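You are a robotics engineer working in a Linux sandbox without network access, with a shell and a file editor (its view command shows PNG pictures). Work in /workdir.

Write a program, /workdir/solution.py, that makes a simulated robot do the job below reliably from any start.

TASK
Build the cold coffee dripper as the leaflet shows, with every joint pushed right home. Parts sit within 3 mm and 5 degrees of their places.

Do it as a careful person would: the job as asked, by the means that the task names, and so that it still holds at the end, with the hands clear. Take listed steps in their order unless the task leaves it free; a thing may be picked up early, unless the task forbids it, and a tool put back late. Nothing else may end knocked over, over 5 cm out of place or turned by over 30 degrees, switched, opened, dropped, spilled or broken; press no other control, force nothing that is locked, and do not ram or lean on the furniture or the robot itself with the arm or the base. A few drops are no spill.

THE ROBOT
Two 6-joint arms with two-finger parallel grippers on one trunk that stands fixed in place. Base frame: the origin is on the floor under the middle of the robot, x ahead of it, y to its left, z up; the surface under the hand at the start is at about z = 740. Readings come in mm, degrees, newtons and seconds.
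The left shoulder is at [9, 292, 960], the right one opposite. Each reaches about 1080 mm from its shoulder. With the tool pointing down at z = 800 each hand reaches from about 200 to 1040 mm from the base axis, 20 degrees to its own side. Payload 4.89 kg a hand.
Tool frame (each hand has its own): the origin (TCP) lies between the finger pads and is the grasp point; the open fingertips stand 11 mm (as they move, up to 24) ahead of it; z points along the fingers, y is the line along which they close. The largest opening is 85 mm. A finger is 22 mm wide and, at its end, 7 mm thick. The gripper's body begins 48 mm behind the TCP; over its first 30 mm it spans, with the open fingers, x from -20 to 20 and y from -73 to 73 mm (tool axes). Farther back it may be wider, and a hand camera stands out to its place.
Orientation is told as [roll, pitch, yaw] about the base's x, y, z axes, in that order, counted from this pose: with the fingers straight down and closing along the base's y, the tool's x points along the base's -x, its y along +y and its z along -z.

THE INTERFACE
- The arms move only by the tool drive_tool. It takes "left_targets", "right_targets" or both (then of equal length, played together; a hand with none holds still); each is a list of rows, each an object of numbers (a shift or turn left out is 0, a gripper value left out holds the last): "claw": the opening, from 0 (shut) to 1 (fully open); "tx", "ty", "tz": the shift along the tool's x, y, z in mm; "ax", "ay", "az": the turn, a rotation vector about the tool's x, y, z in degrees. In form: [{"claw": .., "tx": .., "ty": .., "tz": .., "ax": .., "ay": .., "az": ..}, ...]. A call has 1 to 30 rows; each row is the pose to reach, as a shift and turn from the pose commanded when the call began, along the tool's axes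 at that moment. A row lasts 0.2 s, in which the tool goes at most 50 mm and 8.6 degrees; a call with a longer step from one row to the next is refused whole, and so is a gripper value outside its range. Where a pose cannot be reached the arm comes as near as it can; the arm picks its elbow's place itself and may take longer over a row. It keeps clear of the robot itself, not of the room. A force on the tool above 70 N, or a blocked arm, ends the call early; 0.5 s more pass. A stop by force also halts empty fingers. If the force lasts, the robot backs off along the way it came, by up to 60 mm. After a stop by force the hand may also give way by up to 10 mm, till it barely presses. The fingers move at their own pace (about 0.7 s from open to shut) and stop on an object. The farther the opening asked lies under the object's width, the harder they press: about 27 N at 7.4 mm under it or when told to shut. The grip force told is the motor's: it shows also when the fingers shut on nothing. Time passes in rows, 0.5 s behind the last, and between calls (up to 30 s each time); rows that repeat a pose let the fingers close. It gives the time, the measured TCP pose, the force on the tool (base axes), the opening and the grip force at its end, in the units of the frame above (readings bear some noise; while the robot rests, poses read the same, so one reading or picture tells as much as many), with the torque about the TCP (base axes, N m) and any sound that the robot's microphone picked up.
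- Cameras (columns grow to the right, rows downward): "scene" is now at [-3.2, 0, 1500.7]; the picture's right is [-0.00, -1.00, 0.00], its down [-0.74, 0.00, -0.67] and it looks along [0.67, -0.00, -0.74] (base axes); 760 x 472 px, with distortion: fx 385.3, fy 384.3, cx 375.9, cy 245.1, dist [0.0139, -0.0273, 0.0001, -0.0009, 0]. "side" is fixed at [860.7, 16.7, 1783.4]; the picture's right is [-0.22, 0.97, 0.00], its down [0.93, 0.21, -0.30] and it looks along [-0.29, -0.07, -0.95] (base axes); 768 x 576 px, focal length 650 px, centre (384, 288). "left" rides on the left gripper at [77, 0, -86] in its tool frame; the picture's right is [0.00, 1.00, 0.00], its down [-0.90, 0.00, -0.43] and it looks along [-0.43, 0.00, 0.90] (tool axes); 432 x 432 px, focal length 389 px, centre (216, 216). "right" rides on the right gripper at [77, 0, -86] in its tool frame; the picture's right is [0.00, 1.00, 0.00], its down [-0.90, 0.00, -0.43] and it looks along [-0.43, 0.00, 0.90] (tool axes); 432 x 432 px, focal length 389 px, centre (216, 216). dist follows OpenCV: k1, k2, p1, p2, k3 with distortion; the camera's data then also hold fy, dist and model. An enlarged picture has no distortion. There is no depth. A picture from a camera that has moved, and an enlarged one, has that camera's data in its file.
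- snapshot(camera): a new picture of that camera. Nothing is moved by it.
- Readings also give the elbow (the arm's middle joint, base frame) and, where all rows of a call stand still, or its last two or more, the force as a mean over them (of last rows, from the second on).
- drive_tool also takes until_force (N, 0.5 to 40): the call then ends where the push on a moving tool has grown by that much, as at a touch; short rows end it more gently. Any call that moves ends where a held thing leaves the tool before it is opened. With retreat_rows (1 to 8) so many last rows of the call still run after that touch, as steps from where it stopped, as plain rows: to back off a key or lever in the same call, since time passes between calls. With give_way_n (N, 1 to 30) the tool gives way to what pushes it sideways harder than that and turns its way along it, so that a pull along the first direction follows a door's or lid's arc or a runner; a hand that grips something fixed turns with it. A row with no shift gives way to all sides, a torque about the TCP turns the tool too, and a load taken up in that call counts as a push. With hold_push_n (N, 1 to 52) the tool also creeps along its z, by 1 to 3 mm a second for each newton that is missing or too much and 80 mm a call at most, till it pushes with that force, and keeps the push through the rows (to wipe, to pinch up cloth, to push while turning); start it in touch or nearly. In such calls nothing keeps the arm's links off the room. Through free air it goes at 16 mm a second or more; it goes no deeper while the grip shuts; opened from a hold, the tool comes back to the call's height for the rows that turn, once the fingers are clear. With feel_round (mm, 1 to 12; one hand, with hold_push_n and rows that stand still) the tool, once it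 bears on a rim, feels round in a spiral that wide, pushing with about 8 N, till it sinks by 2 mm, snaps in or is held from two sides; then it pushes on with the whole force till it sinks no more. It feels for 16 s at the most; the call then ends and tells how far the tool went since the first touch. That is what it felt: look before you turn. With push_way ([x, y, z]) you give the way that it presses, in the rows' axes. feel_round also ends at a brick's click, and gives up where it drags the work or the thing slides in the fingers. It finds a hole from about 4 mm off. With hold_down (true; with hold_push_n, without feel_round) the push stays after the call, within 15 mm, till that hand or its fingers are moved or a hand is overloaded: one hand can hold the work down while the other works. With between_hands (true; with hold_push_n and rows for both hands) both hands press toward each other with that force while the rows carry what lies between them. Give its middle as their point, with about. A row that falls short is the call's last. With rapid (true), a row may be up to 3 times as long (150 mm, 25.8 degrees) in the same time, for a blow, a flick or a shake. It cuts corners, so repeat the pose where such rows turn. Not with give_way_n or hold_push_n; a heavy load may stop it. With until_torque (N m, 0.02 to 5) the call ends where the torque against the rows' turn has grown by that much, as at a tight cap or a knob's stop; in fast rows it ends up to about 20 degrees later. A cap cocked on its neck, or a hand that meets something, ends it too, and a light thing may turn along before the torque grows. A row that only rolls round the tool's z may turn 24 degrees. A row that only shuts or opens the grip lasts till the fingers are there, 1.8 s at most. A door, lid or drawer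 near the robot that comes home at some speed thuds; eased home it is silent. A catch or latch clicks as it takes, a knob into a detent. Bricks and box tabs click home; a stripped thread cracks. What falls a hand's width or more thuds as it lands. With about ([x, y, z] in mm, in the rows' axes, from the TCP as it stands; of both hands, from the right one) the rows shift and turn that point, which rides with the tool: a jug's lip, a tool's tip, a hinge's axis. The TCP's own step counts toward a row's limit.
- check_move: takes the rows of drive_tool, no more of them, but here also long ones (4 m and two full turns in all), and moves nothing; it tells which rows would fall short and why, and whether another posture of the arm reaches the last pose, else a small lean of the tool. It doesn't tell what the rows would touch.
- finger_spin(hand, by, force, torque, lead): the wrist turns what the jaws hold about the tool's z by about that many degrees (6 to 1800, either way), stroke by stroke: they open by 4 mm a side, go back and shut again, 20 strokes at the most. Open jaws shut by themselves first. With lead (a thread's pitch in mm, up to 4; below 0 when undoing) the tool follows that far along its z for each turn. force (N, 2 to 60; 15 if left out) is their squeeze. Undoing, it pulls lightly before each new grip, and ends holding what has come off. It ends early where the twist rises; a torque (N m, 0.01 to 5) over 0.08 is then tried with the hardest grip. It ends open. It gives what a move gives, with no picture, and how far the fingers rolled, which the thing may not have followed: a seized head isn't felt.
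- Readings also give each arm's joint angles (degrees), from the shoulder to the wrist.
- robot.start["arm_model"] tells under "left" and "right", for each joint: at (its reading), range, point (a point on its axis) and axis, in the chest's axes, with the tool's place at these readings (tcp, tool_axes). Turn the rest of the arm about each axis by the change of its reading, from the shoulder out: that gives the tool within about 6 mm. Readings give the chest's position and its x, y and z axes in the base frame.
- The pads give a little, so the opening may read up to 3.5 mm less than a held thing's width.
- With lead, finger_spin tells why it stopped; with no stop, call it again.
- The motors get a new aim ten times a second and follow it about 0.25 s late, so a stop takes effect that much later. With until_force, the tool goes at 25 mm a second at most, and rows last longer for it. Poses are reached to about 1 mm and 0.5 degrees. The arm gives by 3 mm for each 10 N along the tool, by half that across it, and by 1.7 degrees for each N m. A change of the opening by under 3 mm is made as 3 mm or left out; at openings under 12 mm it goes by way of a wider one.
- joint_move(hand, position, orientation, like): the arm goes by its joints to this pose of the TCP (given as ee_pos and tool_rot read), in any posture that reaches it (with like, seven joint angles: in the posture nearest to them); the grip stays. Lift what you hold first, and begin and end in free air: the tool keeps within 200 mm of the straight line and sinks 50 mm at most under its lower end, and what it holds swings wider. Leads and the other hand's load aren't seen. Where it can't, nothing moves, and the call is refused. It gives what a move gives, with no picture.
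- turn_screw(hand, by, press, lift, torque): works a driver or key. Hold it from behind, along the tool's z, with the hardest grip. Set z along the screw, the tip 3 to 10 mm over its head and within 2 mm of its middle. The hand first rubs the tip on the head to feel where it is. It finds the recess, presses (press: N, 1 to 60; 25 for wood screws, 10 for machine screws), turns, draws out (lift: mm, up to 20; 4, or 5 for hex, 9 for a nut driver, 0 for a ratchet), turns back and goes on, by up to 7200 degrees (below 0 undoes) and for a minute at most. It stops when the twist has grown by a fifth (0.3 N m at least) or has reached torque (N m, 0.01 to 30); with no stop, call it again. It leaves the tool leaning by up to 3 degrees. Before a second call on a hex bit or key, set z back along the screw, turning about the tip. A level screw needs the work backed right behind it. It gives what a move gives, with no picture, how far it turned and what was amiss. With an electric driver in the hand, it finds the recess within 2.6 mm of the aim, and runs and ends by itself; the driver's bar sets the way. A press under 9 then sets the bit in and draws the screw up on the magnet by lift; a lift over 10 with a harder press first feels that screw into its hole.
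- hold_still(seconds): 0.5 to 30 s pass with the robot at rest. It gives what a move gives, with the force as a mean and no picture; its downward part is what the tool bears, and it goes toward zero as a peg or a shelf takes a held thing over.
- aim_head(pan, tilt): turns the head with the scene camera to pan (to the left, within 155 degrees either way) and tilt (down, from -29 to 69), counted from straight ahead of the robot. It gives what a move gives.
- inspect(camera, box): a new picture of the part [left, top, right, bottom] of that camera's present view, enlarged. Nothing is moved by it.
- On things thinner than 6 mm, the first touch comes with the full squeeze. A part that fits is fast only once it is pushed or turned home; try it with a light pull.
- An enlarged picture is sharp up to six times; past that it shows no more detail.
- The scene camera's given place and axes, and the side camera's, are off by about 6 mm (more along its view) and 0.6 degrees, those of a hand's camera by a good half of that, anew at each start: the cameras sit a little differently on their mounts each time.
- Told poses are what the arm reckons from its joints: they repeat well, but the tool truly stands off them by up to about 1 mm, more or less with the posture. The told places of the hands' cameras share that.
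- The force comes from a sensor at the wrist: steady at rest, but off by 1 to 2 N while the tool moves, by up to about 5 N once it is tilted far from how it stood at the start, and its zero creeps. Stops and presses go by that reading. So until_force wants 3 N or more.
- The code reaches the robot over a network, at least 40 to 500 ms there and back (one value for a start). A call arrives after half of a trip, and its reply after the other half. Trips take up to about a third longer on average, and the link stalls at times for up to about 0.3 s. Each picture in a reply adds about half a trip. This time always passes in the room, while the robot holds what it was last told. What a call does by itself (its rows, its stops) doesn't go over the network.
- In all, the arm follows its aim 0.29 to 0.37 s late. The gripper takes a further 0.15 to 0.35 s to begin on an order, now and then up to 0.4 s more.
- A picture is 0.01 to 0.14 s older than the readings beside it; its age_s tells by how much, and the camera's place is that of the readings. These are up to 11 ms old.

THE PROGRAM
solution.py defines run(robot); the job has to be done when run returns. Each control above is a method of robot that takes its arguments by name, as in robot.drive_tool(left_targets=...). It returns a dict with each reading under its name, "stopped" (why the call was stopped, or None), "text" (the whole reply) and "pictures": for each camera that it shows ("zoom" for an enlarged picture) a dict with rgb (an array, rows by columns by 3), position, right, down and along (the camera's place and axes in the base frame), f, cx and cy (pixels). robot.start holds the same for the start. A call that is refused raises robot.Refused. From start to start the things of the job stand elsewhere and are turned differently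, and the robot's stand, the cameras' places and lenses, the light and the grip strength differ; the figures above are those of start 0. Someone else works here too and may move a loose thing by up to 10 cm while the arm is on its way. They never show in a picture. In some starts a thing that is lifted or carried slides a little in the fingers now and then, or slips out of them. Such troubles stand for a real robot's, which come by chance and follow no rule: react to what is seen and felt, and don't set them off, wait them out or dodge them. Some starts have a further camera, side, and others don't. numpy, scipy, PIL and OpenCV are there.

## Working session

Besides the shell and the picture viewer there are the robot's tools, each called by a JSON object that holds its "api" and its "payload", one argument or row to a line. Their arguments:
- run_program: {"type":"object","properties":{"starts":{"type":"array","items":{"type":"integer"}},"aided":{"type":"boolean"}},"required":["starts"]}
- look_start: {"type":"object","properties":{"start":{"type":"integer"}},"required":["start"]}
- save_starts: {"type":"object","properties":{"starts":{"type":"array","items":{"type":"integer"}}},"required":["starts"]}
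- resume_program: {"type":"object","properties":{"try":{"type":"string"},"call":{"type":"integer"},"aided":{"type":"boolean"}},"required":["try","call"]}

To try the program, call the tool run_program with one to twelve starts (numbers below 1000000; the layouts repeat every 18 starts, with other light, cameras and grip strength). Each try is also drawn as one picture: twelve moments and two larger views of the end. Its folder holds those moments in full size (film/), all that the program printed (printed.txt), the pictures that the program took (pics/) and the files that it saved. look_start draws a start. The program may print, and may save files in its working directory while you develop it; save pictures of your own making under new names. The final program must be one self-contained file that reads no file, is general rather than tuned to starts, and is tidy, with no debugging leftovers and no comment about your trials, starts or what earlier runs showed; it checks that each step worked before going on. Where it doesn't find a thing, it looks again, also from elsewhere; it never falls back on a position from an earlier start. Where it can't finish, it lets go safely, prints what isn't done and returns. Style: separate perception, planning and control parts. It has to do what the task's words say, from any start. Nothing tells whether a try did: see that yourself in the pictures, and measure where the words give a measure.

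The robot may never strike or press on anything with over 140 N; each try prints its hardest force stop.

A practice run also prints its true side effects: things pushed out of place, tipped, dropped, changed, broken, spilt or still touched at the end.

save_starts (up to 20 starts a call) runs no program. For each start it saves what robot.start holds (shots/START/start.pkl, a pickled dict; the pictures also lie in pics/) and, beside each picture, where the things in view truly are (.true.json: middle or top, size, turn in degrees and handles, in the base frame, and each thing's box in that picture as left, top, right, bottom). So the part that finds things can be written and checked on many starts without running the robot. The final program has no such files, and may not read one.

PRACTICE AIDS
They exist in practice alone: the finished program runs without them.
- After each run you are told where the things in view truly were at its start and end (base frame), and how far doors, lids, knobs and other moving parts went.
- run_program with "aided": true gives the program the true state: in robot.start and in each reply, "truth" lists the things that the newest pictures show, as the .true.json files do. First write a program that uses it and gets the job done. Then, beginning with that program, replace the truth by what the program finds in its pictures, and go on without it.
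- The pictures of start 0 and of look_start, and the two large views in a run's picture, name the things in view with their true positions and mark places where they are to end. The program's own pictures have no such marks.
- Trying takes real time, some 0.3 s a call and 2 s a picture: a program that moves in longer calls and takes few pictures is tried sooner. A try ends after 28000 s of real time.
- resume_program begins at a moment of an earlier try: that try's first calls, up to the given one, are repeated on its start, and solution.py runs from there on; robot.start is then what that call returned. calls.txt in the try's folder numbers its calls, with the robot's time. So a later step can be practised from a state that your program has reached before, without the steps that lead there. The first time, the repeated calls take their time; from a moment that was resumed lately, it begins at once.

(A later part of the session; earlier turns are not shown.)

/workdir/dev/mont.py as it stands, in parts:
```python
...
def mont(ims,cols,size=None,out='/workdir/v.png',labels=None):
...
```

```bash
cd /workdir && cat src/b_kit.py src/c_perception.py
```

```text
# ======================================================================================
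# The kit. The base's frame has x across it, away from the robot, and y along it.
# ======================================================================================

BASE = Plate(52, 88, 22, hole=(30, 6), slots=[(62, 20.4, 5.4, 14)])
WIDE_PLANK = Plate(29, 80, 12, hole=(21.6, 12), slots=[(62, 20.4, 5.4, 12), (42, 14.4, 5.4, 12)])
NARROW_PLANK = Plate(29, 60, 12, hole=(16.1, 12), slots=[(42, 14.4, 5.4, 12)])
TALL_UPRIGHT = Upright(27.8, 20, 111)
SHORT_UPRIGHT = Upright(21.8, 14, 99)
BEAKER = Turned([(27, 0), (29, 2), (29, 72)],
                [(29, 72), (26, 72), (29, 2), (29, 18), (29, 30), (29, 42), (29, 54)], glass_from=0)
CUP = Turned([(3, 0), (17.5, 8), (19.5, 8), (21, 9.5), (21, 20), (25.5, 20), (25.5, 65)],
             [(25.5, 65), (22.1, 65), (25.5, 20), (21, 9.5)], bore=(22.1, 23))
TANK = Turned([(2, 0), (4, 7), (14, 7), (15.5, 8.5), (15.5, 19), (27.5, 19), (29, 20.5), (29, 85)],
              [(29, 85), (26, 85), (29, 20.5), (15.5, 19), (15.5, 8.5),
               (29, 38), (29, 50), (29, 62), (29, 74)], glass_from=19)
SPREADER = Turned([(20.4, 0), (21.6, 1.2), (21.6, 7), (25.5, 7), (25.5, 10), (7, 10), (7, 23), (6, 24)],
                  [(25.5, 10), (25.5, 7), (21.6, 1.2), (7, 10), (7, 23), (6, 24)])
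LID = Turned([(24.3, 0), (25.5, 1.2), (25.5, 7), (29, 7), (29, 13), (9, 13), (9, 25), (7, 27)],
             [(29, 13), (29, 7), (25.5, 1.2), (9, 13), (9, 25), (7, 27)])

TABLE_Z = 740.0
TABLE = Block(600, 900, 30)
BOARD = Block(160, 390, 10)
HOLDER = Block(32, 14, 12.3)
CUP_RING = Turned([(26.7, 0), (26.7, 22)], [(26.7, 22), (21.7, 22)], bore=(21.7, 0))
TANK_RING = Turned([(21.2, 0), (21.2, 22)], [(21.2, 22), (16.2, 22)], bore=(16.2, 0))
HOLDER_YS = {TALL_UPRIGHT: (250, 320), SHORT_UPRIGHT: (-250, -320)}
HOLDER_X = -30

# The parts board and what is fixed to it, in the frame of the base as it lies at first.
BOARD_FOOT = shift(30, 0, -10)
FIXTURES = ([(CUP_RING, shift(100, 260)), (TANK_RING, shift(100, -260))]
            + [(HOLDER, shift(HOLDER_X, y)) for ys in HOLDER_YS.values() for y in ys])

# The leaflet is a card that leans back; its frames of pictures make it easy to find.
LEAFLET = Shape(4, 210, 300, [((-4, y, 7), (-4, y, 269.6)) for y in (-201, -100.5, 0, 100.5, 201)]
                + [((-4, -201, z), (-4, 201, z)) for z in (7, 94.6, 182, 269.6)]
                + [((-4, -210, z), (-4, 210, z)) for z in (0, 300)]
                + [((-4, y, 0), (-4, y, 300)) for y in (-210, 210)])
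LEAFLET_LEAN = turn(y=30) @ shift(4)


@dataclass(eq=False)
class Part(Body):
    """A piece of the dripper.

    seat: its final pose in the base's frame. entry: how deep its joint is.
    rests_on: the names of the parts that take it. press_at: the (y, finger opening) of the places
    on its top where it is pressed home.
    """
    name: str = ""
    seat: np.ndarray = None
    entry: float = 0.0
    rests_on: tuple = ()
    press_at: tuple = ((0, 0),)
    mounted: bool = False


def new_kit():
    """The parts by name, in the order of the leaflet."""
    tall, short = ("right tall upright", "left tall upright"), ("left short upright", "right short upright")
    rows = [
        ("base", BASE, shift(), 0, (), ()),
        ("beaker", BEAKER, shift(z=16), 6, ("base",), ((0, 48),)),
        (tall[0], TALL_UPRIGHT, shift(0, -62, 10.5), 11.5, ("base",), ((0, 0),)),
        (tall[1], TALL_UPRIGHT, shift(0, 62, 10.5), 11.5, ("base",), ((0, 0),)),
        ("wide plank", WIDE_PLANK, shift(z=110), 11.5, tall, ((-62, 0), (62, 0))),
        ("filter cup", CUP, shift(z=102), 20, ("wide plank",), ((0, 41),)),
        ("spreader", SPREADER, shift(z=160), 7, ("filter cup",), ((0, 0),)),
        (short[0], SHORT_UPRIGHT, shift(0, 42, 110.5), 11.5, ("wide plank",), ((0, 0),)),
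        (short[1], SHORT_UPRIGHT, shift(0, -42, 110.5), 11.5, ("wide plank",), ((0, 0),)),
        ("narrow plank", NARROW_PLANK, shift(z=198), 11.5, short, ((-42, 0), (42, 0))),
        ("tank", TANK, shift(z=191), 19, ("narrow plank",), ((0, 48),)),
        ("lid", LID, shift(z=269), 7, ("tank",), ((0, 0),)),
    ]
    return {name: Part(shape, None, name, *rest) for name, shape, *rest in rows}


# The gripper, in the tool's frame.
FULL_OPENING = 85.0
POINTING_DOWN = turn(y=180)
HAND_CAMERA = shift(77, 0, -86) @ turn(y=-25.5) @ turn(z=90)


def fingertip(opening):
    """How far the fingertips stand ahead of the TCP."""
    return np.sqrt(57.5 ** 2 - (opening / 2 - 5.5) ** 2) - 33


# ======================================================================================
# Perception
# ======================================================================================

class View:
    """A picture with its pinhole camera. A hand's picture also knows the tool's pose."""

    def __init__(self, picture, camera, tool=None, opening=None):
        self.rgb, self.camera, self.tool = picture["rgb"], camera, tool
        self.focal = picture["f"]
        self.centre = np.array([picture["cx"], picture["cy"]]) - 0.5
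        self.size = np.array(self.rgb.shape[1::-1])
        self.image = cv2.GaussianBlur(np.sqrt(self.rgb.astype(np.float32) + 8), (0, 0), 0.8)
        self.grain = float(np.median(np.linalg.norm(np.diff(self.image[::3], axis=1), axis=2)))
        self.blind = np.ones(self.rgb.shape[:2], np.uint8)
        self.blind[4:-4, 4:-4] = 0
        if tool is not None:
            for corners in self._finger_boxes(opening):
                self.cover(self.blind, apply(tool, corners))

    @staticmethod
    def _finger_boxes(opening):
        inner, tip = opening / 2, fingertip(opening)
        for side in (-1, 1):
            yield grid((-12, 12), side * (inner + np.array([-1, 8.5])), (tip - 39, tip + 1.5))
            yield grid((-9, 9), side * (inner + np.array([5, 18])), (tip - 39, tip - 5))
            yield np.vstack([grid((-20, 20), side * (inner + np.array([0, 31])), (tip - 52, tip - 39)),
                             grid((-20, 20), (side * 8, side * 72), (-65,))])

    @property
    def eye(self):
        return self.camera[:3, 3]

    def pixels(self, points):
        """The picture's (column, row) of points in the camera's frame."""
        return points[..., :2] / np.maximum(points[..., 2:], 1) * self.focal + self.centre

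    def project(self, points):
        return self.pixels(apply(inverse(self.camera), points))

    def cover(self, mask, points, margin=2):
        """Mark in the mask where the convex hull of the points shows."""
        outline = cv2.convexHull(np.clip(self.project(points), -2e4, 2e4).round().astype(np.int32))
        cv2.fillConvexPoly(mask, outline, 1)
        cv2.polylines(mask, [outline], True, 1, 2 * margin)

    def shows(self, pixels):
        column, row = np.clip(pixels.round(), 0, self.size - 1).astype(int).T
        return self.blind[row, column] == 0

    def crossings(self, pixels, normals, reach):
        """Offsets (px) and weights of the sharp edges that cross each normal within reach."""
        offsets = np.arange(-round(reach) - 4, round(reach) + 4.1, 0.5)
        along = normals[:, ::-1] * (-1, 1)
        profiles = 0
        for step in (-3, -1.5, 0, 1.5, 3):
            at = ((pixels + step * along)[:, None] + normals[:, None] * offsets[:, None]).astype(np.float32)
            profiles += cv2.remap(self.image, at, None, cv2.INTER_LINEAR, borderMode=cv2.BORDER_REPLICATE) / 5
        slope = np.linalg.norm(profiles[:, 2:] - profiles[:, :-2], axis=2)
        window = np.ones((1, 13), np.uint8)
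        highest, lowest = cv2.dilate(slope, window)[:, 1:-1], cv2.erode(slope, window)[:, 1:-1]
        before, here, after = slope[:, :-2], slope[:, 1:-1], slope[:, 2:]
        rise = np.maximum(here - lowest - (1.5 * self.grain + 0.015), 0)
        peaks = (here >= before) & (here > after) & (here > 0.3 * highest)
        exact = offsets[2:-2] + 0.25 * (before - after) / np.minimum(before - 2 * here + after, -1e-6)
        return exact, peaks * rise / (rise + 0.08 + self.grain)


def project_edges(view, placed, points, tangents):
    """Pixels and unit normals of edge points; `placed` is their frame's pose before the camera."""
    pixels = view.pixels(apply(placed, points))
    along = unit(view.pixels(apply(placed, points + 0.1 * tangents)) - pixels)
    return pixels, along[:, ::-1] * (1, -1)


def unhidden(points, eye, others):
    """Which points none of the other bodies hides from the eye."""
    seen = np.ones(len(points), bool)
    if len(points):
        middle = points.mean(axis=0)
        spread = np.linalg.norm(points - middle, axis=1).max()
        for body in others:
            off_sight = np.linalg.norm(np.cross(body.middle - eye, unit(middle - eye)))
            if off_sight < spread + body.shape.radius:
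                seen &= ~body.hides(points, eye)
    return seen


class Sighting:
    """A shape in one view. `placing` gives its pose before the camera for a vector of unknowns."""

    def __init__(self, shape, view, placing, others=()):
        self.shape, self.view, self.placing, self.others = shape, view, placing, others

    def match(self, unknowns, reach):
        """Collect the picture's edges within reach (mm) of the shape's; False if few are in sight."""
        view, placed = self.view, self.placing(unknowns)
        self.scale = view.focal / max(apply(placed, self.shape.middle)[2], 50)
        gap = 2.5 if self.shape.radius < 150 else 10
        points, tangents = self.shape.edges(inverse(placed)[:3, 3], gap)
        pixels, normals = project_edges(view, placed, points, tangents)
        keep = view.shows(pixels) & unhidden(apply(view.camera @ placed, points), view.eye, self.others)
        self.points, self.pixels, self.normals = points[keep], pixels[keep], normals[keep]
        if keep.sum() < 12:
            return False
        self.offsets, self.weights = view.crossings(self.pixels, self.normals, reach * self.scale)
        self.matched_at = unknowns.copy()
        self.slopes = np.array([self.moved(unknowns + 0.01 * axis) / 0.01 for axis in np.eye(len(unknowns))]).T
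        return True

    def moved(self, unknowns):
        """How far (px) each edge point lies along its normal from where it was matched."""
        pixels = self.view.pixels(apply(self.placing(unknowns), self.points))
        return np.sum((pixels - self.pixels) * self.normals, axis=1)

    def pull(self, unknowns, blur):
        """The normal equations that draw the edge points to the edges within about blur (mm)."""
        width = max(blur * self.scale, 0.7)
        misses = self.offsets - (self.slopes @ (unknowns - self.matched_at))[:, None]
        kernel = self.weights * np.exp(-0.5 * (misses / width) ** 2)
        total = kernel.sum(axis=1)
        weighted = self.slopes.T * (total / (total + 0.3) / (3 * width) ** 2)
        return weighted @ self.slopes, weighted @ ((kernel * misses).sum(axis=1) / (total + 1e-9))

    def hits(self, unknowns):
        """For each edge point, how well the picture bears it out, from 0 to 1."""
        near = np.abs(self.offsets - self.moved(unknowns)[:, None]) < max(0.5 * self.scale, 1.0)
        return np.minimum((self.weights * near).max(axis=1) * 2, 1)


def adjust(sightings, spread, reach):
    """The unknowns, expected within `spread` of zero, that lay the shapes' edges on the pictures'.

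    Also gives, for each sighting that is in sight, the share of its edges that are borne out.
    """
    unknowns, stiffness = np.zeros(len(spread)), np.diag(1 / np.square(spread))
    for stage in (reach, reach / 2, 1.0):
        active = [sighting for sighting in sightings if sighting.match(unknowns, stage * 1.3)]
        for blur in np.geomspace(stage * 0.6, stage * 0.25, 7):
            pulls = [sighting.pull(unknowns, blur) for sighting in active]
            unknowns = unknowns + np.linalg.solve(stiffness + sum(p[0] for p in pulls),
                                                  sum(p[1] for p in pulls) - stiffness @ unknowns)
    return unknowns, [sighting.hits(unknowns) for sighting in active]


@dataclass
class Fit:
    """A measured pose, and the share of the shape's edges that the pictures bear out."""
    pose: np.ndarray
    support: float
    weakest: float = 0.0


def fit(shape, guess, views, spread, others=(), reach=3.0, frame=None):
    """Refine a pose. It may shift and turn by about `spread` in `frame`, else about its middle."""
    frame = shift(*apply(guess, shape.middle)) if frame is None else frame
    inner = inverse(frame) @ guess

    def placing(view):
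        outer = inverse(view.camera) @ frame
        return lambda unknowns: outer @ twist(unknowns) @ inner

    unknowns, hits = adjust([Sighting(shape, view, placing(view), others) for view in views], spread, reach)
    if not hits:
        return Fit(guess, 0.0)
    return Fit(frame @ twist(unknowns) @ inner, float(np.concatenate(hits).mean()), min(h.mean() for h in hits))


def calibrate_hand(views, base_pose, mount):
    """The camera's pose on the tool, and the base's Fit, from views of the base out of several poses."""
    def placing(view):
        outer = inverse(view.tool) @ base_pose
        return lambda x: inverse(mount @ twist(x[4:])) @ outer @ twist([*x[:3], 0, 0, x[3]])

    sightings = [Sighting(BASE, view, placing(view)) for view in views]
    unknowns, hits = adjust(sightings, (10, 10, 3, 2, 5, 5, 5, 0.5, 0.5, 0.5), reach=3.0)
    base = Fit(base_pose @ twist([*unknowns[:3], 0, 0, unknowns[3]]),
               float(np.concatenate(hits).mean()), min(h.mean() for h in hits))
    return mount @ twist(unknowns[4:]), base
```

View /workdir/start0/pics/000_scene.png

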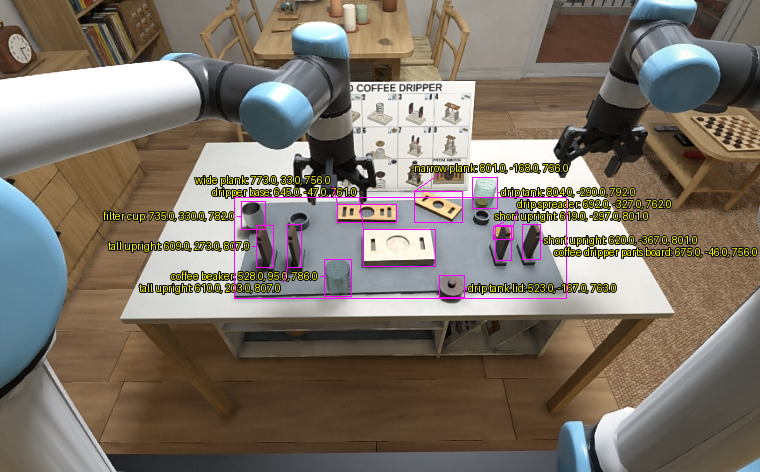

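```bash
cd /workdir && cat dev/probe_lib.py solution.py dev/mont.py && ls runs/002_start4/pics runs/004_start0 && cat shots/0/pics/*scene*.true.json | head -c 2500; ls shots/0 shots/0/pics
```

```text
import numpy as np, pickle, time
from scipy.spatial.transform import Rotation as Rot
R0=np.diag([-1.,1.,-1.])
def rot_of(rpy): return Rot.from_euler('xyz',rpy,degrees=True).as_matrix()@R0
class B:
    def __init__(s,robot):
        s.r=robot; s.last=robot.start; s.log=[]
    def pose(s,h): return np.array(s.last[h+'_ee_pos'],float), rot_of(s.last[h+'_tool_rot'])
    def rows(s,h,p,R,claw=None,step=40,ang=7):
        p0,Ra=s.pose(h)
        d=Ra.T@(np.array(p,float)-p0); w=np.degrees(Rot.from_matrix(Ra.T@R).as_rotvec())
        n=int(max(1,np.ceil(np.linalg.norm(d)/step),np.ceil(np.linalg.norm(w)/ang)))
        out=[]
        for i in range(1,n+1):
            v=np.r_[d,w]*i/n
            row=dict(zip(['tx','ty','tz','ax','ay','az'],map(float,v)))
            if claw is not None: row['claw']=claw
            out.append(row)
        return out
    def go(s,h,p,rpy=(0,0,0),claw=None,step=40,**k):
        R=rot_of(rpy) if np.shape(rpy)==(3,) else rpy
        while True:
            rows=s.rows(h,p,R,claw,step)
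            s.last=s.r.drive_tool(**{h+'_targets':rows[:30]},**k)
            if len(rows)<=30 or s.last['stopped']: break
        q,Rq=s.pose(h)
        print(h,'go',np.round(p,1),'err',np.round(q-p,1),np.round(np.degrees(Rot.from_matrix(Rq@R.T).as_rotvec()),2),'F',s.last[h+'_contact_force'],'w',s.last[h+'_width'],s.last['stopped'],list(s.last.get('pictures',{})),s.last['time_s'])
        return s.last
    def zoom(s,cam,box,tag=''):
        r=s.r.inspect(camera=cam,box=[int(b) for b in box]); p=r['pictures']['zoom']
        s.log.append(dict(tag=tag,cam=cam,pic=p,box=box,state={k:v for k,v in s.last.items() if k not in('pictures','arm_model')})); return p
    def snap(s,cam,tag=''):
        r=s.r.snapshot(camera=cam); p=r['pictures'][cam]
        s.log.append(dict(tag=tag,cam=cam,pic=p,box=None,state={k:v for k,v in s.last.items() if k not in('pictures','arm_model')})); return p
    def save(s,n='log.pkl'): pickle.dump(s.log,open(n,'wb'))
def thing(robot,name,k=0):
    return [t for t in robot.start['truth'] if t['name']==name][k]
import numpy as np, pickle, time
from scipy.spatial.transform import Rotation as Rot
R0=np.diag([-1.,1.,-1.])
def rot_of(rpy): return Rot.from_euler('xyz',rpy,degrees=True).as_matrix()@R0
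class B:
    def __init__(s,robot):
        s.r=robot; s.last=robot.start; s.log=[]
    def pose(s,h): return np.array(s.last[h+'_ee_pos'],float), rot_of(s.last[h+'_tool_rot'])
    def rows(s,h,p,R,claw=None,step=40,ang=7):
        p0,Ra=s.pose(h)
        d=Ra.T@(np.array(p,float)-p0); w=np.degrees(Rot.from_matrix(Ra.T@R).as_rotvec())
        n=int(max(1,np.ceil(np.linalg.norm(d)/step),np.ceil(np.linalg.norm(w)/ang)))
        out=[]
        for i in range(1,n+1):
            v=np.r_[d,w]*i/n
            row=dict(zip(['tx','ty','tz','ax','ay','az'],map(float,v)))
            if claw is not None: row['claw']=claw
            out.append(row)
        return out
    def go(s,h,p,rpy=(0,0,0),claw=None,step=40,**k):
        R=rot_of(rpy) if np.shape(rpy)==(3,) else rpy
        while True:
            rows=s.rows(h,p,R,claw,step)
            s.last=s.r.drive_tool(**{h+'_targets':rows[:30]},**k)
            if len(rows)<=30 or s.last['stopped']: break
        q,Rq=s.pose(h)
        print(h,'go',np.round(p,1),'err',np.round(q-p,1),np.round(np.degrees(Rot.from_matrix(Rq@R.T).as_rotvec()),2),'F',s.last[h+'_contact_force'],'w',s.last[h+'_width'],s.last['stopped'],list(s.last.get('pictures',{})),s.last['time_s'])
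        return s.last
    def zoom(s,cam,box,tag=''):
        r=s.r.inspect(camera=cam,box=[int(b) for b in box]); p=r['pictures']['zoom']
        s.log.append(dict(tag=tag,cam=cam,pic=p,box=box,state={k:v for k,v in s.last.items() if k not in('pictures','arm_model')})); return p
    def snap(s,cam,tag=''):
        r=s.r.snapshot(camera=cam); p=r['pictures'][cam]
        s.log.append(dict(tag=tag,cam=cam,pic=p,box=None,state={k:v for k,v in s.last.items() if k not in('pictures','arm_model')})); return p
    def save(s,n='log.pkl'): pickle.dump(s.log,open(n,'wb'))
def thing(robot,name,k=0):
    return [t for t in robot.start['truth'] if t['name']==name][k]
def run(robot):
    b=B(robot)
    T=lambda n,k=0: np.array(thing(robot,n,k)['centre'])
    b.go('right',[560,-450,1050])
    for p,rpy in (([640,20,950],(0,0,90)),([600,100,900],(0,0,0))):
        b.go('left',p,rpy)
        for k in range(3):
            b.last=robot.hold_still(seconds=0.5); print('  hold',b.last['left_ee_pos'],b.last['left_tool_rot'],b.last['left_contact_force'])
        for k in range(3):
            b.go('left',p,rpy)
            b.last=robot.hold_still(seconds=0.5); print('  hold',b.last['left_ee_pos'],b.last['left_tool_rot'])
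        for k in range(3):
            b.last=robot.drive_tool(left_targets=[{'tx':0.3}]*3); print('  tx.3',b.last['left_ee_pos'],b.last['left_tool_rot'])
    def camR(along,down):
        along=np.array(along,float);down=np.array(down,float)
        C=np.array([np.cross(down,along),down,along]).T
        M=np.array([[0,1,0],[-0.902,0,-0.431],[-0.431,0,0.902]]).T
        u,_,vt=np.linalg.svd(C@M.T);return u@vt
    for h,o,L in (('left','right',[('filter cup',800,0,0.5,0),('coffee beaker',808,0,0.55,0),('tall upright',848,90,0.55,0)]),
                  ('right','left',[('drip tank',822,0,0.55,0),('drip spreader',786,0,0,1),('drip tank lid',789,0,0,1),('short upright',836,90,0.4,0)])):
        sg=1 if h=='left' else -1
        b.go(h,[560,sg*300,1000])
        R=camR([0,sg,0],[1,0,0])
        eye=np.array([560,-sg*100,960])
        b.go(o,[560,-sg*300,1000],(0,0,0),claw=1)
        b.go(o,eye-R@[77,0,-86],R)
        for n,z,yaw,claw,small in L:
            t=T(n)
            b.go(h,[t[0],t[1],960],(0,0,yaw*(1 if 'upright' not in n else -sg*1)+1),claw=0.45 if small else 1)
            rp=b.last[h+'_tool_rot'];rp=(0,0,yaw*-sg+1)
            b.go(h,[t[0],t[1],z],rp,step=20)
            b.last=robot.drive_tool(**{h+'_targets':[{'claw':0}]}); print(n,b.last[h+'_width'],b.last[h+'_finger_force'],b.last[h+'_contact_force'],b.last[h+'_ee_pos'])
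            b.go(h,[t[0],t[1],z+20],rp,step=5)
            b.go(h,[t[0],t[1],1000],rp)
            b.go(h,[560,sg*110,960+z-750-25],rp);b.last=robot.hold_still(seconds=1);print('weight',b.last[h+'_contact_force'],b.last[h+'_width'],b.last[h+'_finger_force'])
            b.snap(h,n+' own');b.zoom(o,[136,136,296,296],n+' side')
            b.go(h,[t[0],t[1],1000],rp)
            b.go(h,[t[0],t[1],z+25],rp)
            r=b.go(h,[t[0],t[1],z-3],rp,step=3,until_force=5);print(r['text'][:150])
            b.last=robot.drive_tool(**{h+'_targets':[{'claw':0.45 if small else 1}]})
            b.go(h,[t[0],t[1],1000],rp)
        b.go(o,[560,-sg*300,1000],(0,0,0),claw=1)
    b.save()
import sys,cv2,numpy as np
def mont(ims,cols,size=None,out='/workdir/v.png',labels=None):
    ims=[cv2.imread(i) if isinstance(i,str) else i for i in ims]
    if size: ims=[cv2.resize(i,None,fx=size/max(i.shape[:2]),fy=size/max(i.shape[:2]),interpolation=cv2.INTER_AREA if size<max(i.shape[:2]) else cv2.INTER_CUBIC) for i in ims]
    H=max(i.shape[0] for i in ims);W=max(i.shape[1] for i in ims)
    rows=(len(ims)+cols-1)//cols
    M=np.zeros((rows*H,cols*W,3),np.uint8)
    for k,i in enumerate(ims):
        r,c=divmod(k,cols);M[r*H:r*H+i.shape[0],c*W:c*W+i.shape[1]]=i
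        if labels: cv2.putText(M,str(labels[k]),(c*W+4,r*H+16),0,0.5,(0,0,255),1,cv2.LINE_AA)
    cv2.imwrite(out,M)
if __name__=='__main__':
    import os
    mont(sys.argv[3:],int(sys.argv[1]),int(sys.argv[2]) or None,labels=[os.path.basename(a) for a in sys.argv[3:]])
runs/002_start4/pics:
000_left.json
000_left.png
000_right.json
000_right.png
000_scene.json
000_scene.png
000_side.json
000_side.png
001_zoom.json
001_zoom.png
002_zoom.json
002_zoom.png
003_zoom.json
003_zoom.png
004_zoom.json
004_zoom.png
005_zoom.json
005_zoom.png
006_zoom.json
006_zoom.png
007_zoom.json
007_zoom.png

runs/004_start0:
calls.txt
film
film.png
log.pkl
pics
printed.txt
solution.py
{"time_s": 0.0, "things": [{"name": "dripper base", "centre": [645.0, -47.0, 761.0], "size": [176.0, 104.0, 22.0], "yaw": -89.0, "tilt": 0, "foot_top_z": [750.0, 772.0], "box": [363, 229, 435, 266]}, {"name": "coffee beaker", "centre": [528.0, 95.0, 786.0], "size": [58.0, 58.0, 72.0], "yaw": 42.0, "tilt": 0, "foot_top_z": [750.0, 822.0], "box": [324, 259, 351, 296]}, {"name": "tall upright", "centre": [610.0, 203.0, 807.0], "size": [10.0, 56.0, 111.0], "yaw": -89.0, "tilt": 0, "foot_top_z": [751.0, 862.0], "box": [287, 224, 301, 267]}, {"name": "tall upright", "centre": [609.0, 273.0, 807.0], "size": [10.0, 56.0, 111.0], "yaw": -89.0, "tilt": 0, "foot_top_z": [751.0, 862.0], "box": [256, 225, 273, 267]}, {"name": "wide plank", "centre": [773.0, 33.0, 756.0], "size": [160.0, 58.0, 12.0], "yaw": 88.0, "tilt": 0, "foot_top_z": [750.0, 762.0], "box": [337, 204, 396, 222]}, {"name": "short upright", "centre": [619.0, -297.0, 801.0], "size": [10.0, 44.0, 99.0], "yaw": -89.0, "tilt": 0, "foot_top_z": [751.0, 850.0], "box": [495, 225, 511, 260]}, {"name": "short upright", "centre": [620.0, -367.0, 801.0], "size": [10.0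, 44.0, 99.0], "yaw": -89.0, "tilt": 0, "foot_top_z": [751.0, 850.0], "box": [522, 224, 540, 259]}, {"name": "narrow plank", "centre": [801.0, -168.0, 756.0], "size": [120.0, 58.0, 12.0], "yaw": 54.0, "tilt": 0, "foot_top_z": [750.0, 762.0], "box": [414, 191, 462, 222]}, {"name": "filter cup", "centre": [735.0, 330.0, 782.0], "size": [51.0, 51.0, 65.0], "yaw": 111.0, "tilt": 0, "foot_top_z": [750.0, 815.0], "box": [241, 201, 265, 229]}, {"name": "drip spreader", "centre": [692.0, -327.0, 762.0], "size": [51.0, 51.0, 24.0], "yaw": -111.0, "tilt": 0, "foot_top_z": [750.0, 774.0], "box": [493, 226, 513, 239]}, {"name": "drip tank", "centre": [804.0, -290.0, 792.0], "size": [58.0, 58.0, 85.0], "yaw": 56.0, "tilt": 0, "foot_top_z": [750.0, 835.0], "box": [472, 177, 497, 208]}, {"name": "drip tank lid", "centre": [523.0, -167.0, 763.0], "size": [58.0, 58.0, 27.0], "yaw": -178.0, "tilt": 0, "foot_top_z": [750.0, 777.0], "box": [439, 275, 464, 297]}, {"name": "coffee dripper parts board", "centre": [675.0, -46.0, 756.0], "size": [780.0, 320.0, 33.0], "yaw": -89.0, "tilt": 0, "foot_top_z": [740.0, 773.0], "box": [234, 197, 566, 298]}]}shots/0:
pics
start.pkl

shots/0/pics:
000_left.json
000_left.png
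000_left.true.json
000_right.json
000_right.png
000_right.true.json
000_scene.json
000_scene.png
000_scene.true.json
000_side.json
000_side.png
000_side.true.json
```

```bash
cd /workdir && python3 - <<'E'
import pickle,sys
sys.path.insert(0,'dev')
from mont import mont
L=pickle.load(open('runs/004_start0/log.pkl','rb'))
print(len(L), [(l['tag'],l['cam']) for l in L])
print(L[0].keys(), L[0]['state'].keys())
ims=[l['pic']['rgb'] for l in L]
mont(ims[:48],8,216,'v.png',[l['tag'] for l in L[:48]])
s=pickle.load(open('shots/0/start.pkl','rb'))
print(s.keys()); import json; print(json.dumps(s['arm_model'],default=lambda a:a.tolist())[:3000])
E
```

```text
64 [('base', 'left'), ('base', 'left'), ('base', 'left'), ('base', 'left'), ('base', 'left'), ('base', 'left'), ('base', 'left'), ('base', 'left'), ('base', 'left'), ('wide plank', 'left'), ('wide plank', 'left'), ('wide plank', 'left'), ('wide plank', 'left'), ('tall upright', 'left'), ('tall upright', 'left'), ('tall upright', 'left'), ('tall upright', 'left'), ('filter cup', 'left'), ('filter cup', 'left'), ('filter cup', 'left'), ('filter cup', 'left'), ('coffee beaker', 'left'), ('coffee beaker', 'left'), ('coffee beaker', 'left'), ('coffee beaker', 'left'), ('fingers', 'left'), ('fingers', 'left'), ('fingers', 'left'), ('fingers', 'left'), ('fingers', 'left'), ('base', 'right'), ('base', 'right'), ('base', 'right'), ('base', 'right'), ('base', 'right'), ('base', 'right'), ('base', 'right'), ('base', 'right'), ('base', 'right'), ('narrow plank', 'right'), ('narrow plank', 'right'), ('narrow plank', 'right'), ('narrow plank', 'right'), ('short upright', 'right'), ('short upright', 'right'), ('short upright', 'right'), ('short upright', 'right'), ('drip tank', 'right'), ('drip tank', 'right'), ('drip tank', 'right'), ('drip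 tank', 'right'), ('drip spreader', 'right'), ('drip spreader', 'right'), ('drip spreader', 'right'), ('drip spreader', 'right'), ('drip tank lid', 'right'), ('drip tank lid', 'right'), ('drip tank lid', 'right'), ('drip tank lid', 'right'), ('fingers', 'right'), ('fingers', 'right'), ('fingers', 'right'), ('fingers', 'right'), ('fingers', 'right')]
dict_keys(['tag', 'cam', 'pic', 'box', 'state']) dict_keys(['stopped', 'text', 'time_s', 'left_ee_pos', 'left_tool_rot', 'left_contact_force', 'left_mean force', 'left_wrist_torque', 'left_width', 'left_finger_force', 'left_joint angles', 'left_elbow', 'right_ee_pos', 'right_tool_rot', 'right_contact_force', 'right_mean force', 'right_wrist_torque', 'right_width', 'right_finger_force', 'right_joint angles', 'right_elbow', 'chest position', 'chest axes', 'head pan, tilt', 'truth'])
dict_keys(['stopped', 'text', 'time_s', 'left_ee_pos', 'left_tool_rot', 'left_contact_force', 'left_wrist_torque', 'left_width', 'left_finger_force', 'left_joint angles', 'left_elbow', 'right_ee_pos', 'right_tool_rot', 'right_contact_force', 'right_wrist_torque', 'right_width', 'right_finger_force', 'right_joint angles', 'right_elbow', 'chest position', 'chest axes', 'head pan, tilt', 'pictures', 'arm_model'])
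{"left": {"at": [21.58, 15.2, 0.0, 92.6, 107.78, 89.98, 21.57], "range": [[-170.0, 170.0], [-95.0, 112.0], [0.0, 0.0], [2.0, 164.0], [-66.0, 273.0], [-170.0, 170.0], [-175.0, 175.0]], "point": [[60.0, 420.0, 0.0], [9.2, 291.7, 0.0], [9.2, 291.7, 0.0], [161.1, 372.5, 410.1], [508.1, 235.2, 290.3], [461.4, 117.1, 290.3], [554.3, 80.3, 190.3]], "axis": [[0.0, 0.0, -1.0], [0.3679, 0.9299, 0.0], [0.0, 0.0, 0.0], [0.3679, 0.9299, 0.0], [-0.3679, -0.9299, 0.0], [0.9299, -0.3679, -0.0004], [0.0005, 0.0002, 1.0]], "slides": [false, false, false, false, false, false, false], "tcp": [554.3, 80.3, 48.2], "tool_axes": [[-1.0, 0.0002, 0.0005], [0.0002, 1.0, -0.0002], [-0.0005, -0.0002, -1.0]]}, "right": {"at": [-12.26, 5.75, 0.0, 100.0, 105.77, 89.98, -12.2], "range": [[-170.0, 170.0], [-95.0, 112.0], [0.0, 0.0], [2.0, 164.0], [-66.0, 273.0], [-170.0, 170.0], [-175.0, 175.0]], "point": [[60.0, -420.0, 0.0], [89.3, -285.1, 0.0], [89.3, -285.1, 0.0], [103.1, -422.2, 422.9], [471.8, -502.3, 316.5], [498.7, -378.2, 316.5], [596.5, -399.4, 216.5]], "axis": [[0.0, 0.0, 1.0], [0.2123, 0.9772, 0.0], [0.0, 0.0, 0.0], [0.2123, 0.9772, 0.0], [-0.2123, -0.9772, 0.0], [-0.9772, 0.2123, -0.0004], [0.0005, 0.0003, -1.0]], "slides": [false, false, false, false, false, false, false], "tcp": [596.6, -399.3, 74.5], "tool_axes": [[-1.0, 0.0009, -0.0005], [0.0009, 1.0, 0.0003], [0.0005, 0.0003, -1.0]]}}
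```

View /workdir/v.png

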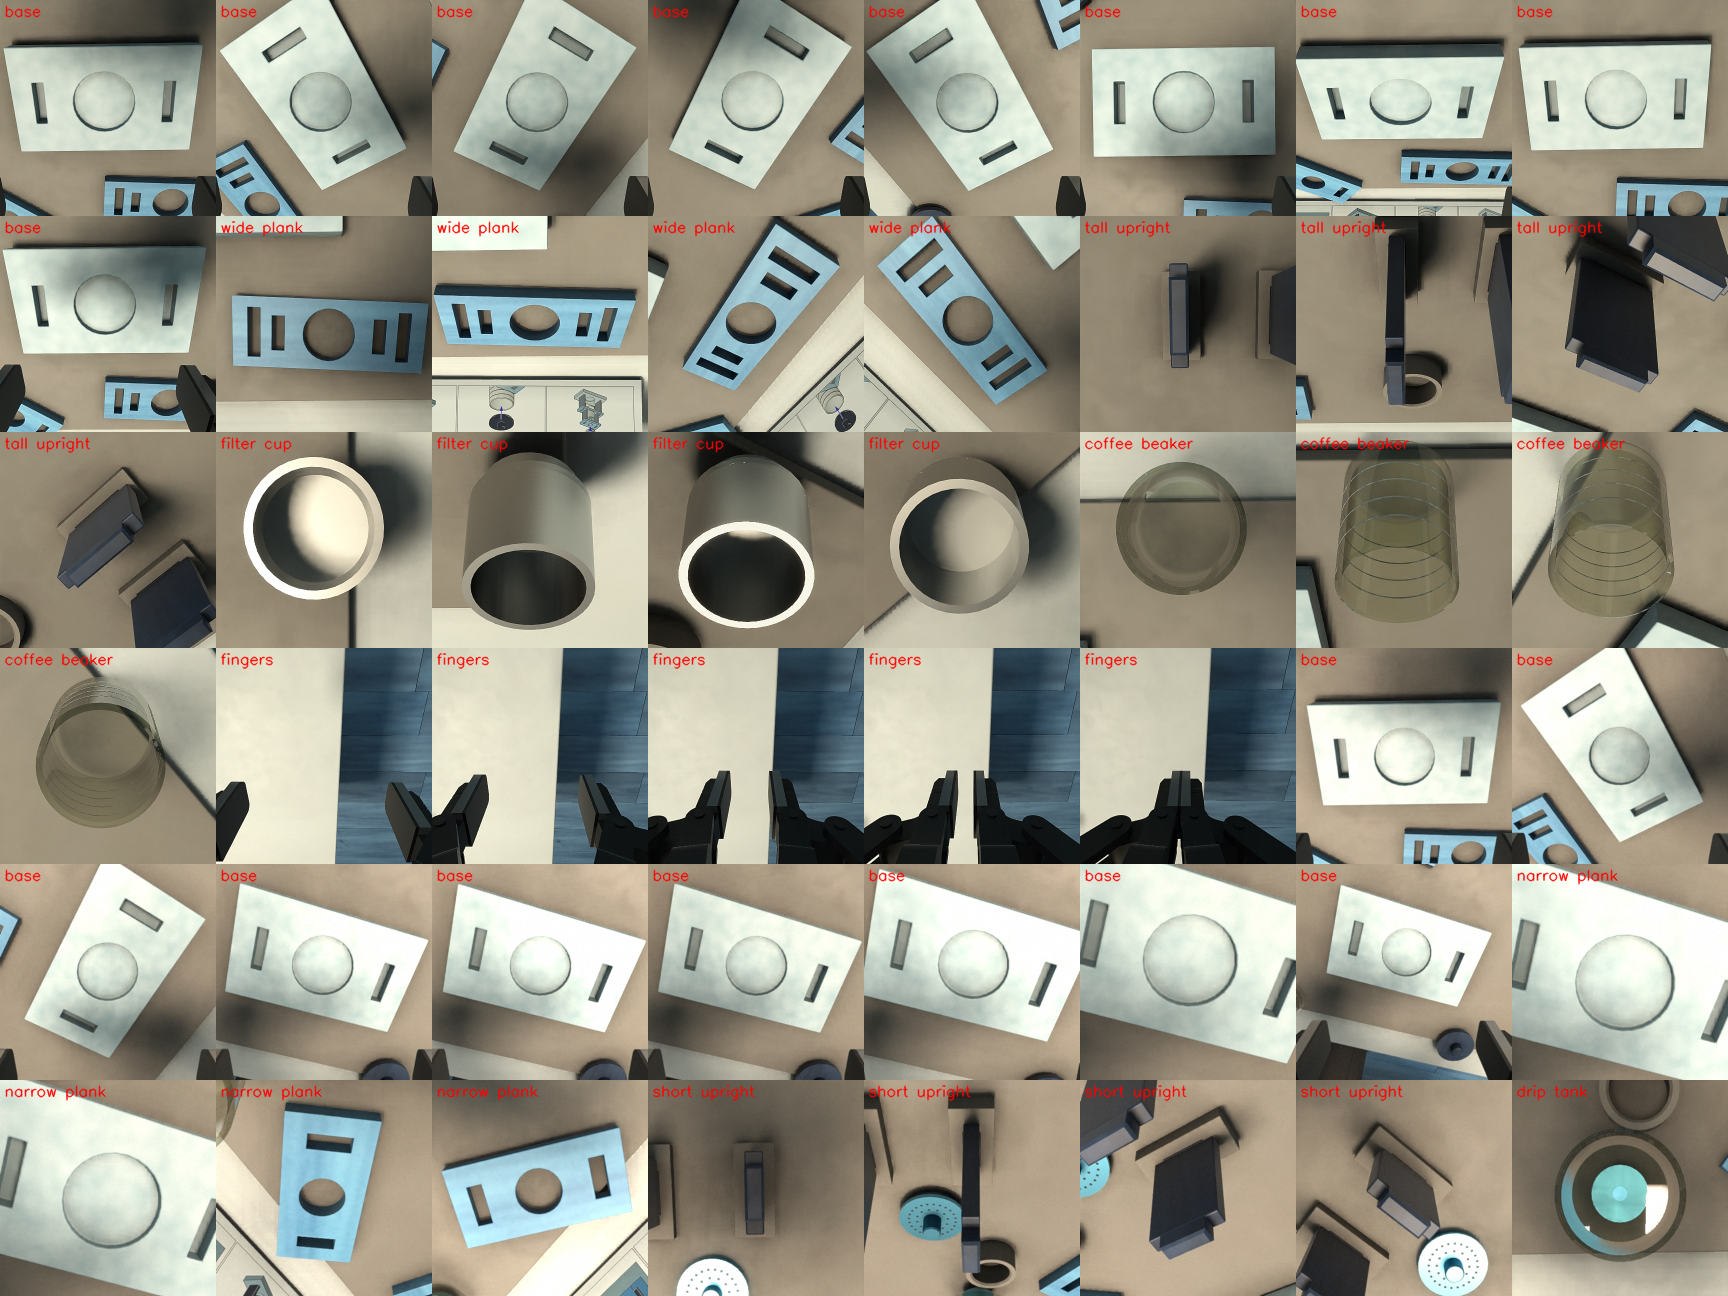

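```bash
cd /workdir && python3 dev/mont.py 2 760 runs/002_start4/pics/00[1-6]_zoom.png && cp v.png v2.png && cat runs/002_start4/solution.py | head -30; cat runs/002_start4/pics/001_zoom.json; cat dev/t4.py | head -60
```

```text
import numpy as np
def run(robot):
    s=robot.start
    print(robot, dir(robot))
    r=robot.inspect(camera='scene',box=[280,60,460,190])
    print(r['text'])
    print({k:v for k,v in r['pictures']['zoom'].items() if k!='rgb'}, r['pictures']['zoom']['rgb'].shape)
    for b in ([286,76,370,140],[366,76,450,140],[286,125,370,189],[366,125,450,189]):
        r=robot.inspect(camera='scene',box=b)
        print({k:v for k,v in r['pictures']['zoom'].items() if k!='rgb'}, r['pictures']['zoom']['rgb'].shape)
    r=robot.inspect(camera='scene',box=[180,180,370,320])
    r=robot.inspect(camera='scene',box=[350,180,540,320])
{"position": [-7.6, 1.2, 1494.5], "right": [0.0161, -0.9999, 0.0], "down": [-0.7905, -0.0127, -0.6124], "along": [0.6123, 0.0099, -0.7906], "f": 1348.5, "cx": 401.1, "cy": 672.9, "age_s": 0.022}import pickle,sys
sys.path.insert(0,'dev')
from core0 import *
from mont import mont
np.set_printoptions(precision=2,suppress=True,linewidth=170)
L=pickle.load(open('runs/004_start0/log.pkl','rb'))
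cal={'left':pickle.load(open('dev/cal0.pkl','rb'))['left'][4:10]}
E=[e for e in L if e['tag']=='base' and e['cam']=='right'];V=[View(e['pic']) for e in E]
sol=Plate(52,88,22,30,6,[(62,20.5,5.5,14)])
x,o=gn(V,lambda x:(sol,[inv(v.told@twist(x[4:10]))@pose(x[:3],turn([0,0,x[3]])) for v in V]),[645,-47,750,0.9,0,0,0,0,0,0],[20,12,8,4,2,2],prior=[9,9,.001,.001,9,9,9,9,9,9]);print(x)
cal['right']=x[4:10];pickle.dump(cal,open('dev/cal.pkl','wb'))
ims=[]
def meas(tag,p0,make,s0,sp,tilt=False,sel=None):
    E=[e for e in L if e['tag']==tag];V=[View(e['pic']) for e in E]
    def model(x):
        T=pose(x[:3],turn([x[4],x[5],0])@turn([0,0,x[3]]));return make(*x[6:]),[inv(v.told@twist(cal[e['cam']]))@T for v,e in zip(V,E)]
    x0=np.r_[p0,0,0,s0];pp=[9,9,.3,9 if tilt is not None else .001]+[2 if tilt else .001]*2
    x,o=gn(V,model,x0,[10,8,6],prior=pp+[.001]*len(s0))
    x,o=gn(V,model,x,[8,6,5,4,3,2,2],prior=pp+list(sp))
    print(tag,x[:6],x[6:],[round(float(np.median(abs(a['e']))),2) for a in o])
    ims.extend(draw(v,a) for v,a in list(zip(V,o))[1:3])
meas('wide plank',[773,33,750,-2],lambda r,a,b,c,d,e,f:Plate(29,80,12,r,12,[(a,b,c,12),(d,e,f,12)]),[21,62,20.5,5.5,42,14.5,5.5],[3]*7)
meas('narrow plank',[801,-168,750,-36],lambda r,a,b,c:Plate(29,60,12,r,12,[(a,b,c,12)]),[15,42,14.5,5.5],[3]*4)
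meas('tall upright',[610,203,751,1],Upright,[28,5,20,12,100,111,1.4],[1,1,1,.001,1,.5,1],True)
meas('short upright',[619,-297,751,1],Upright,[22,5,14,12,88,99,1.4],[1,1,1,.001,1,.5,1],True)
meas('filter cup',[735,330,750,0],lambda R,r,h,z,rs:Turned([(R,z,h),(rs,0,z)],[(R,h),(r,h),(R,z),(rs,0)],(r,z+3)),[25.5,22,65,13,20],[1,1,1,2,2],None)
meas('coffee beaker',[528,95,750,0],lambda R,r,h,a,b,c,d:Turned([(R,0,h)],[(R,h),(r,h),(R,0),(R,a),(R,b),(R,c),(R,d)],None,True),[29,26,72,14.4,27,40,53],[1,1,1,2,2,2,2],None)
meas('drip tank',[804,-290,750,0],lambda R,r,h,z,rs,zz:Turned([(R,z,h),(rs,0,z)],[(R,h),(r,h),(R,z),(rs,0),(rs,zz)],None,True),[29,26,85,13,15,15],[1,1,1,2,2,2],None)
meas('drip spreader',[692,-327,750,0],lambda R,z0,z1,k,h,c:Turned([(R,z0,z1),(k,z1,h-c)],[(R,z0),(R,z1),(k,z1),(k,h-c),(k-c,h)]),[25.5,6,9,7,24,1],[1,2,2,1,1,1],None)
meas('drip tank lid',[523,-167,750,0],lambda R,z0,z1,k,h,c:Turned([(R,z0,z1),(k,z1,h-c)],[(R,z0),(R,z1),(k,z1),(k,h-c),(k-c,h)]),[29,6,12,9,27,1.8],[1,2,2,1,1,1],None)
mont(ims[:8],4);mont(ims[8:],5,out='v2.png')
```

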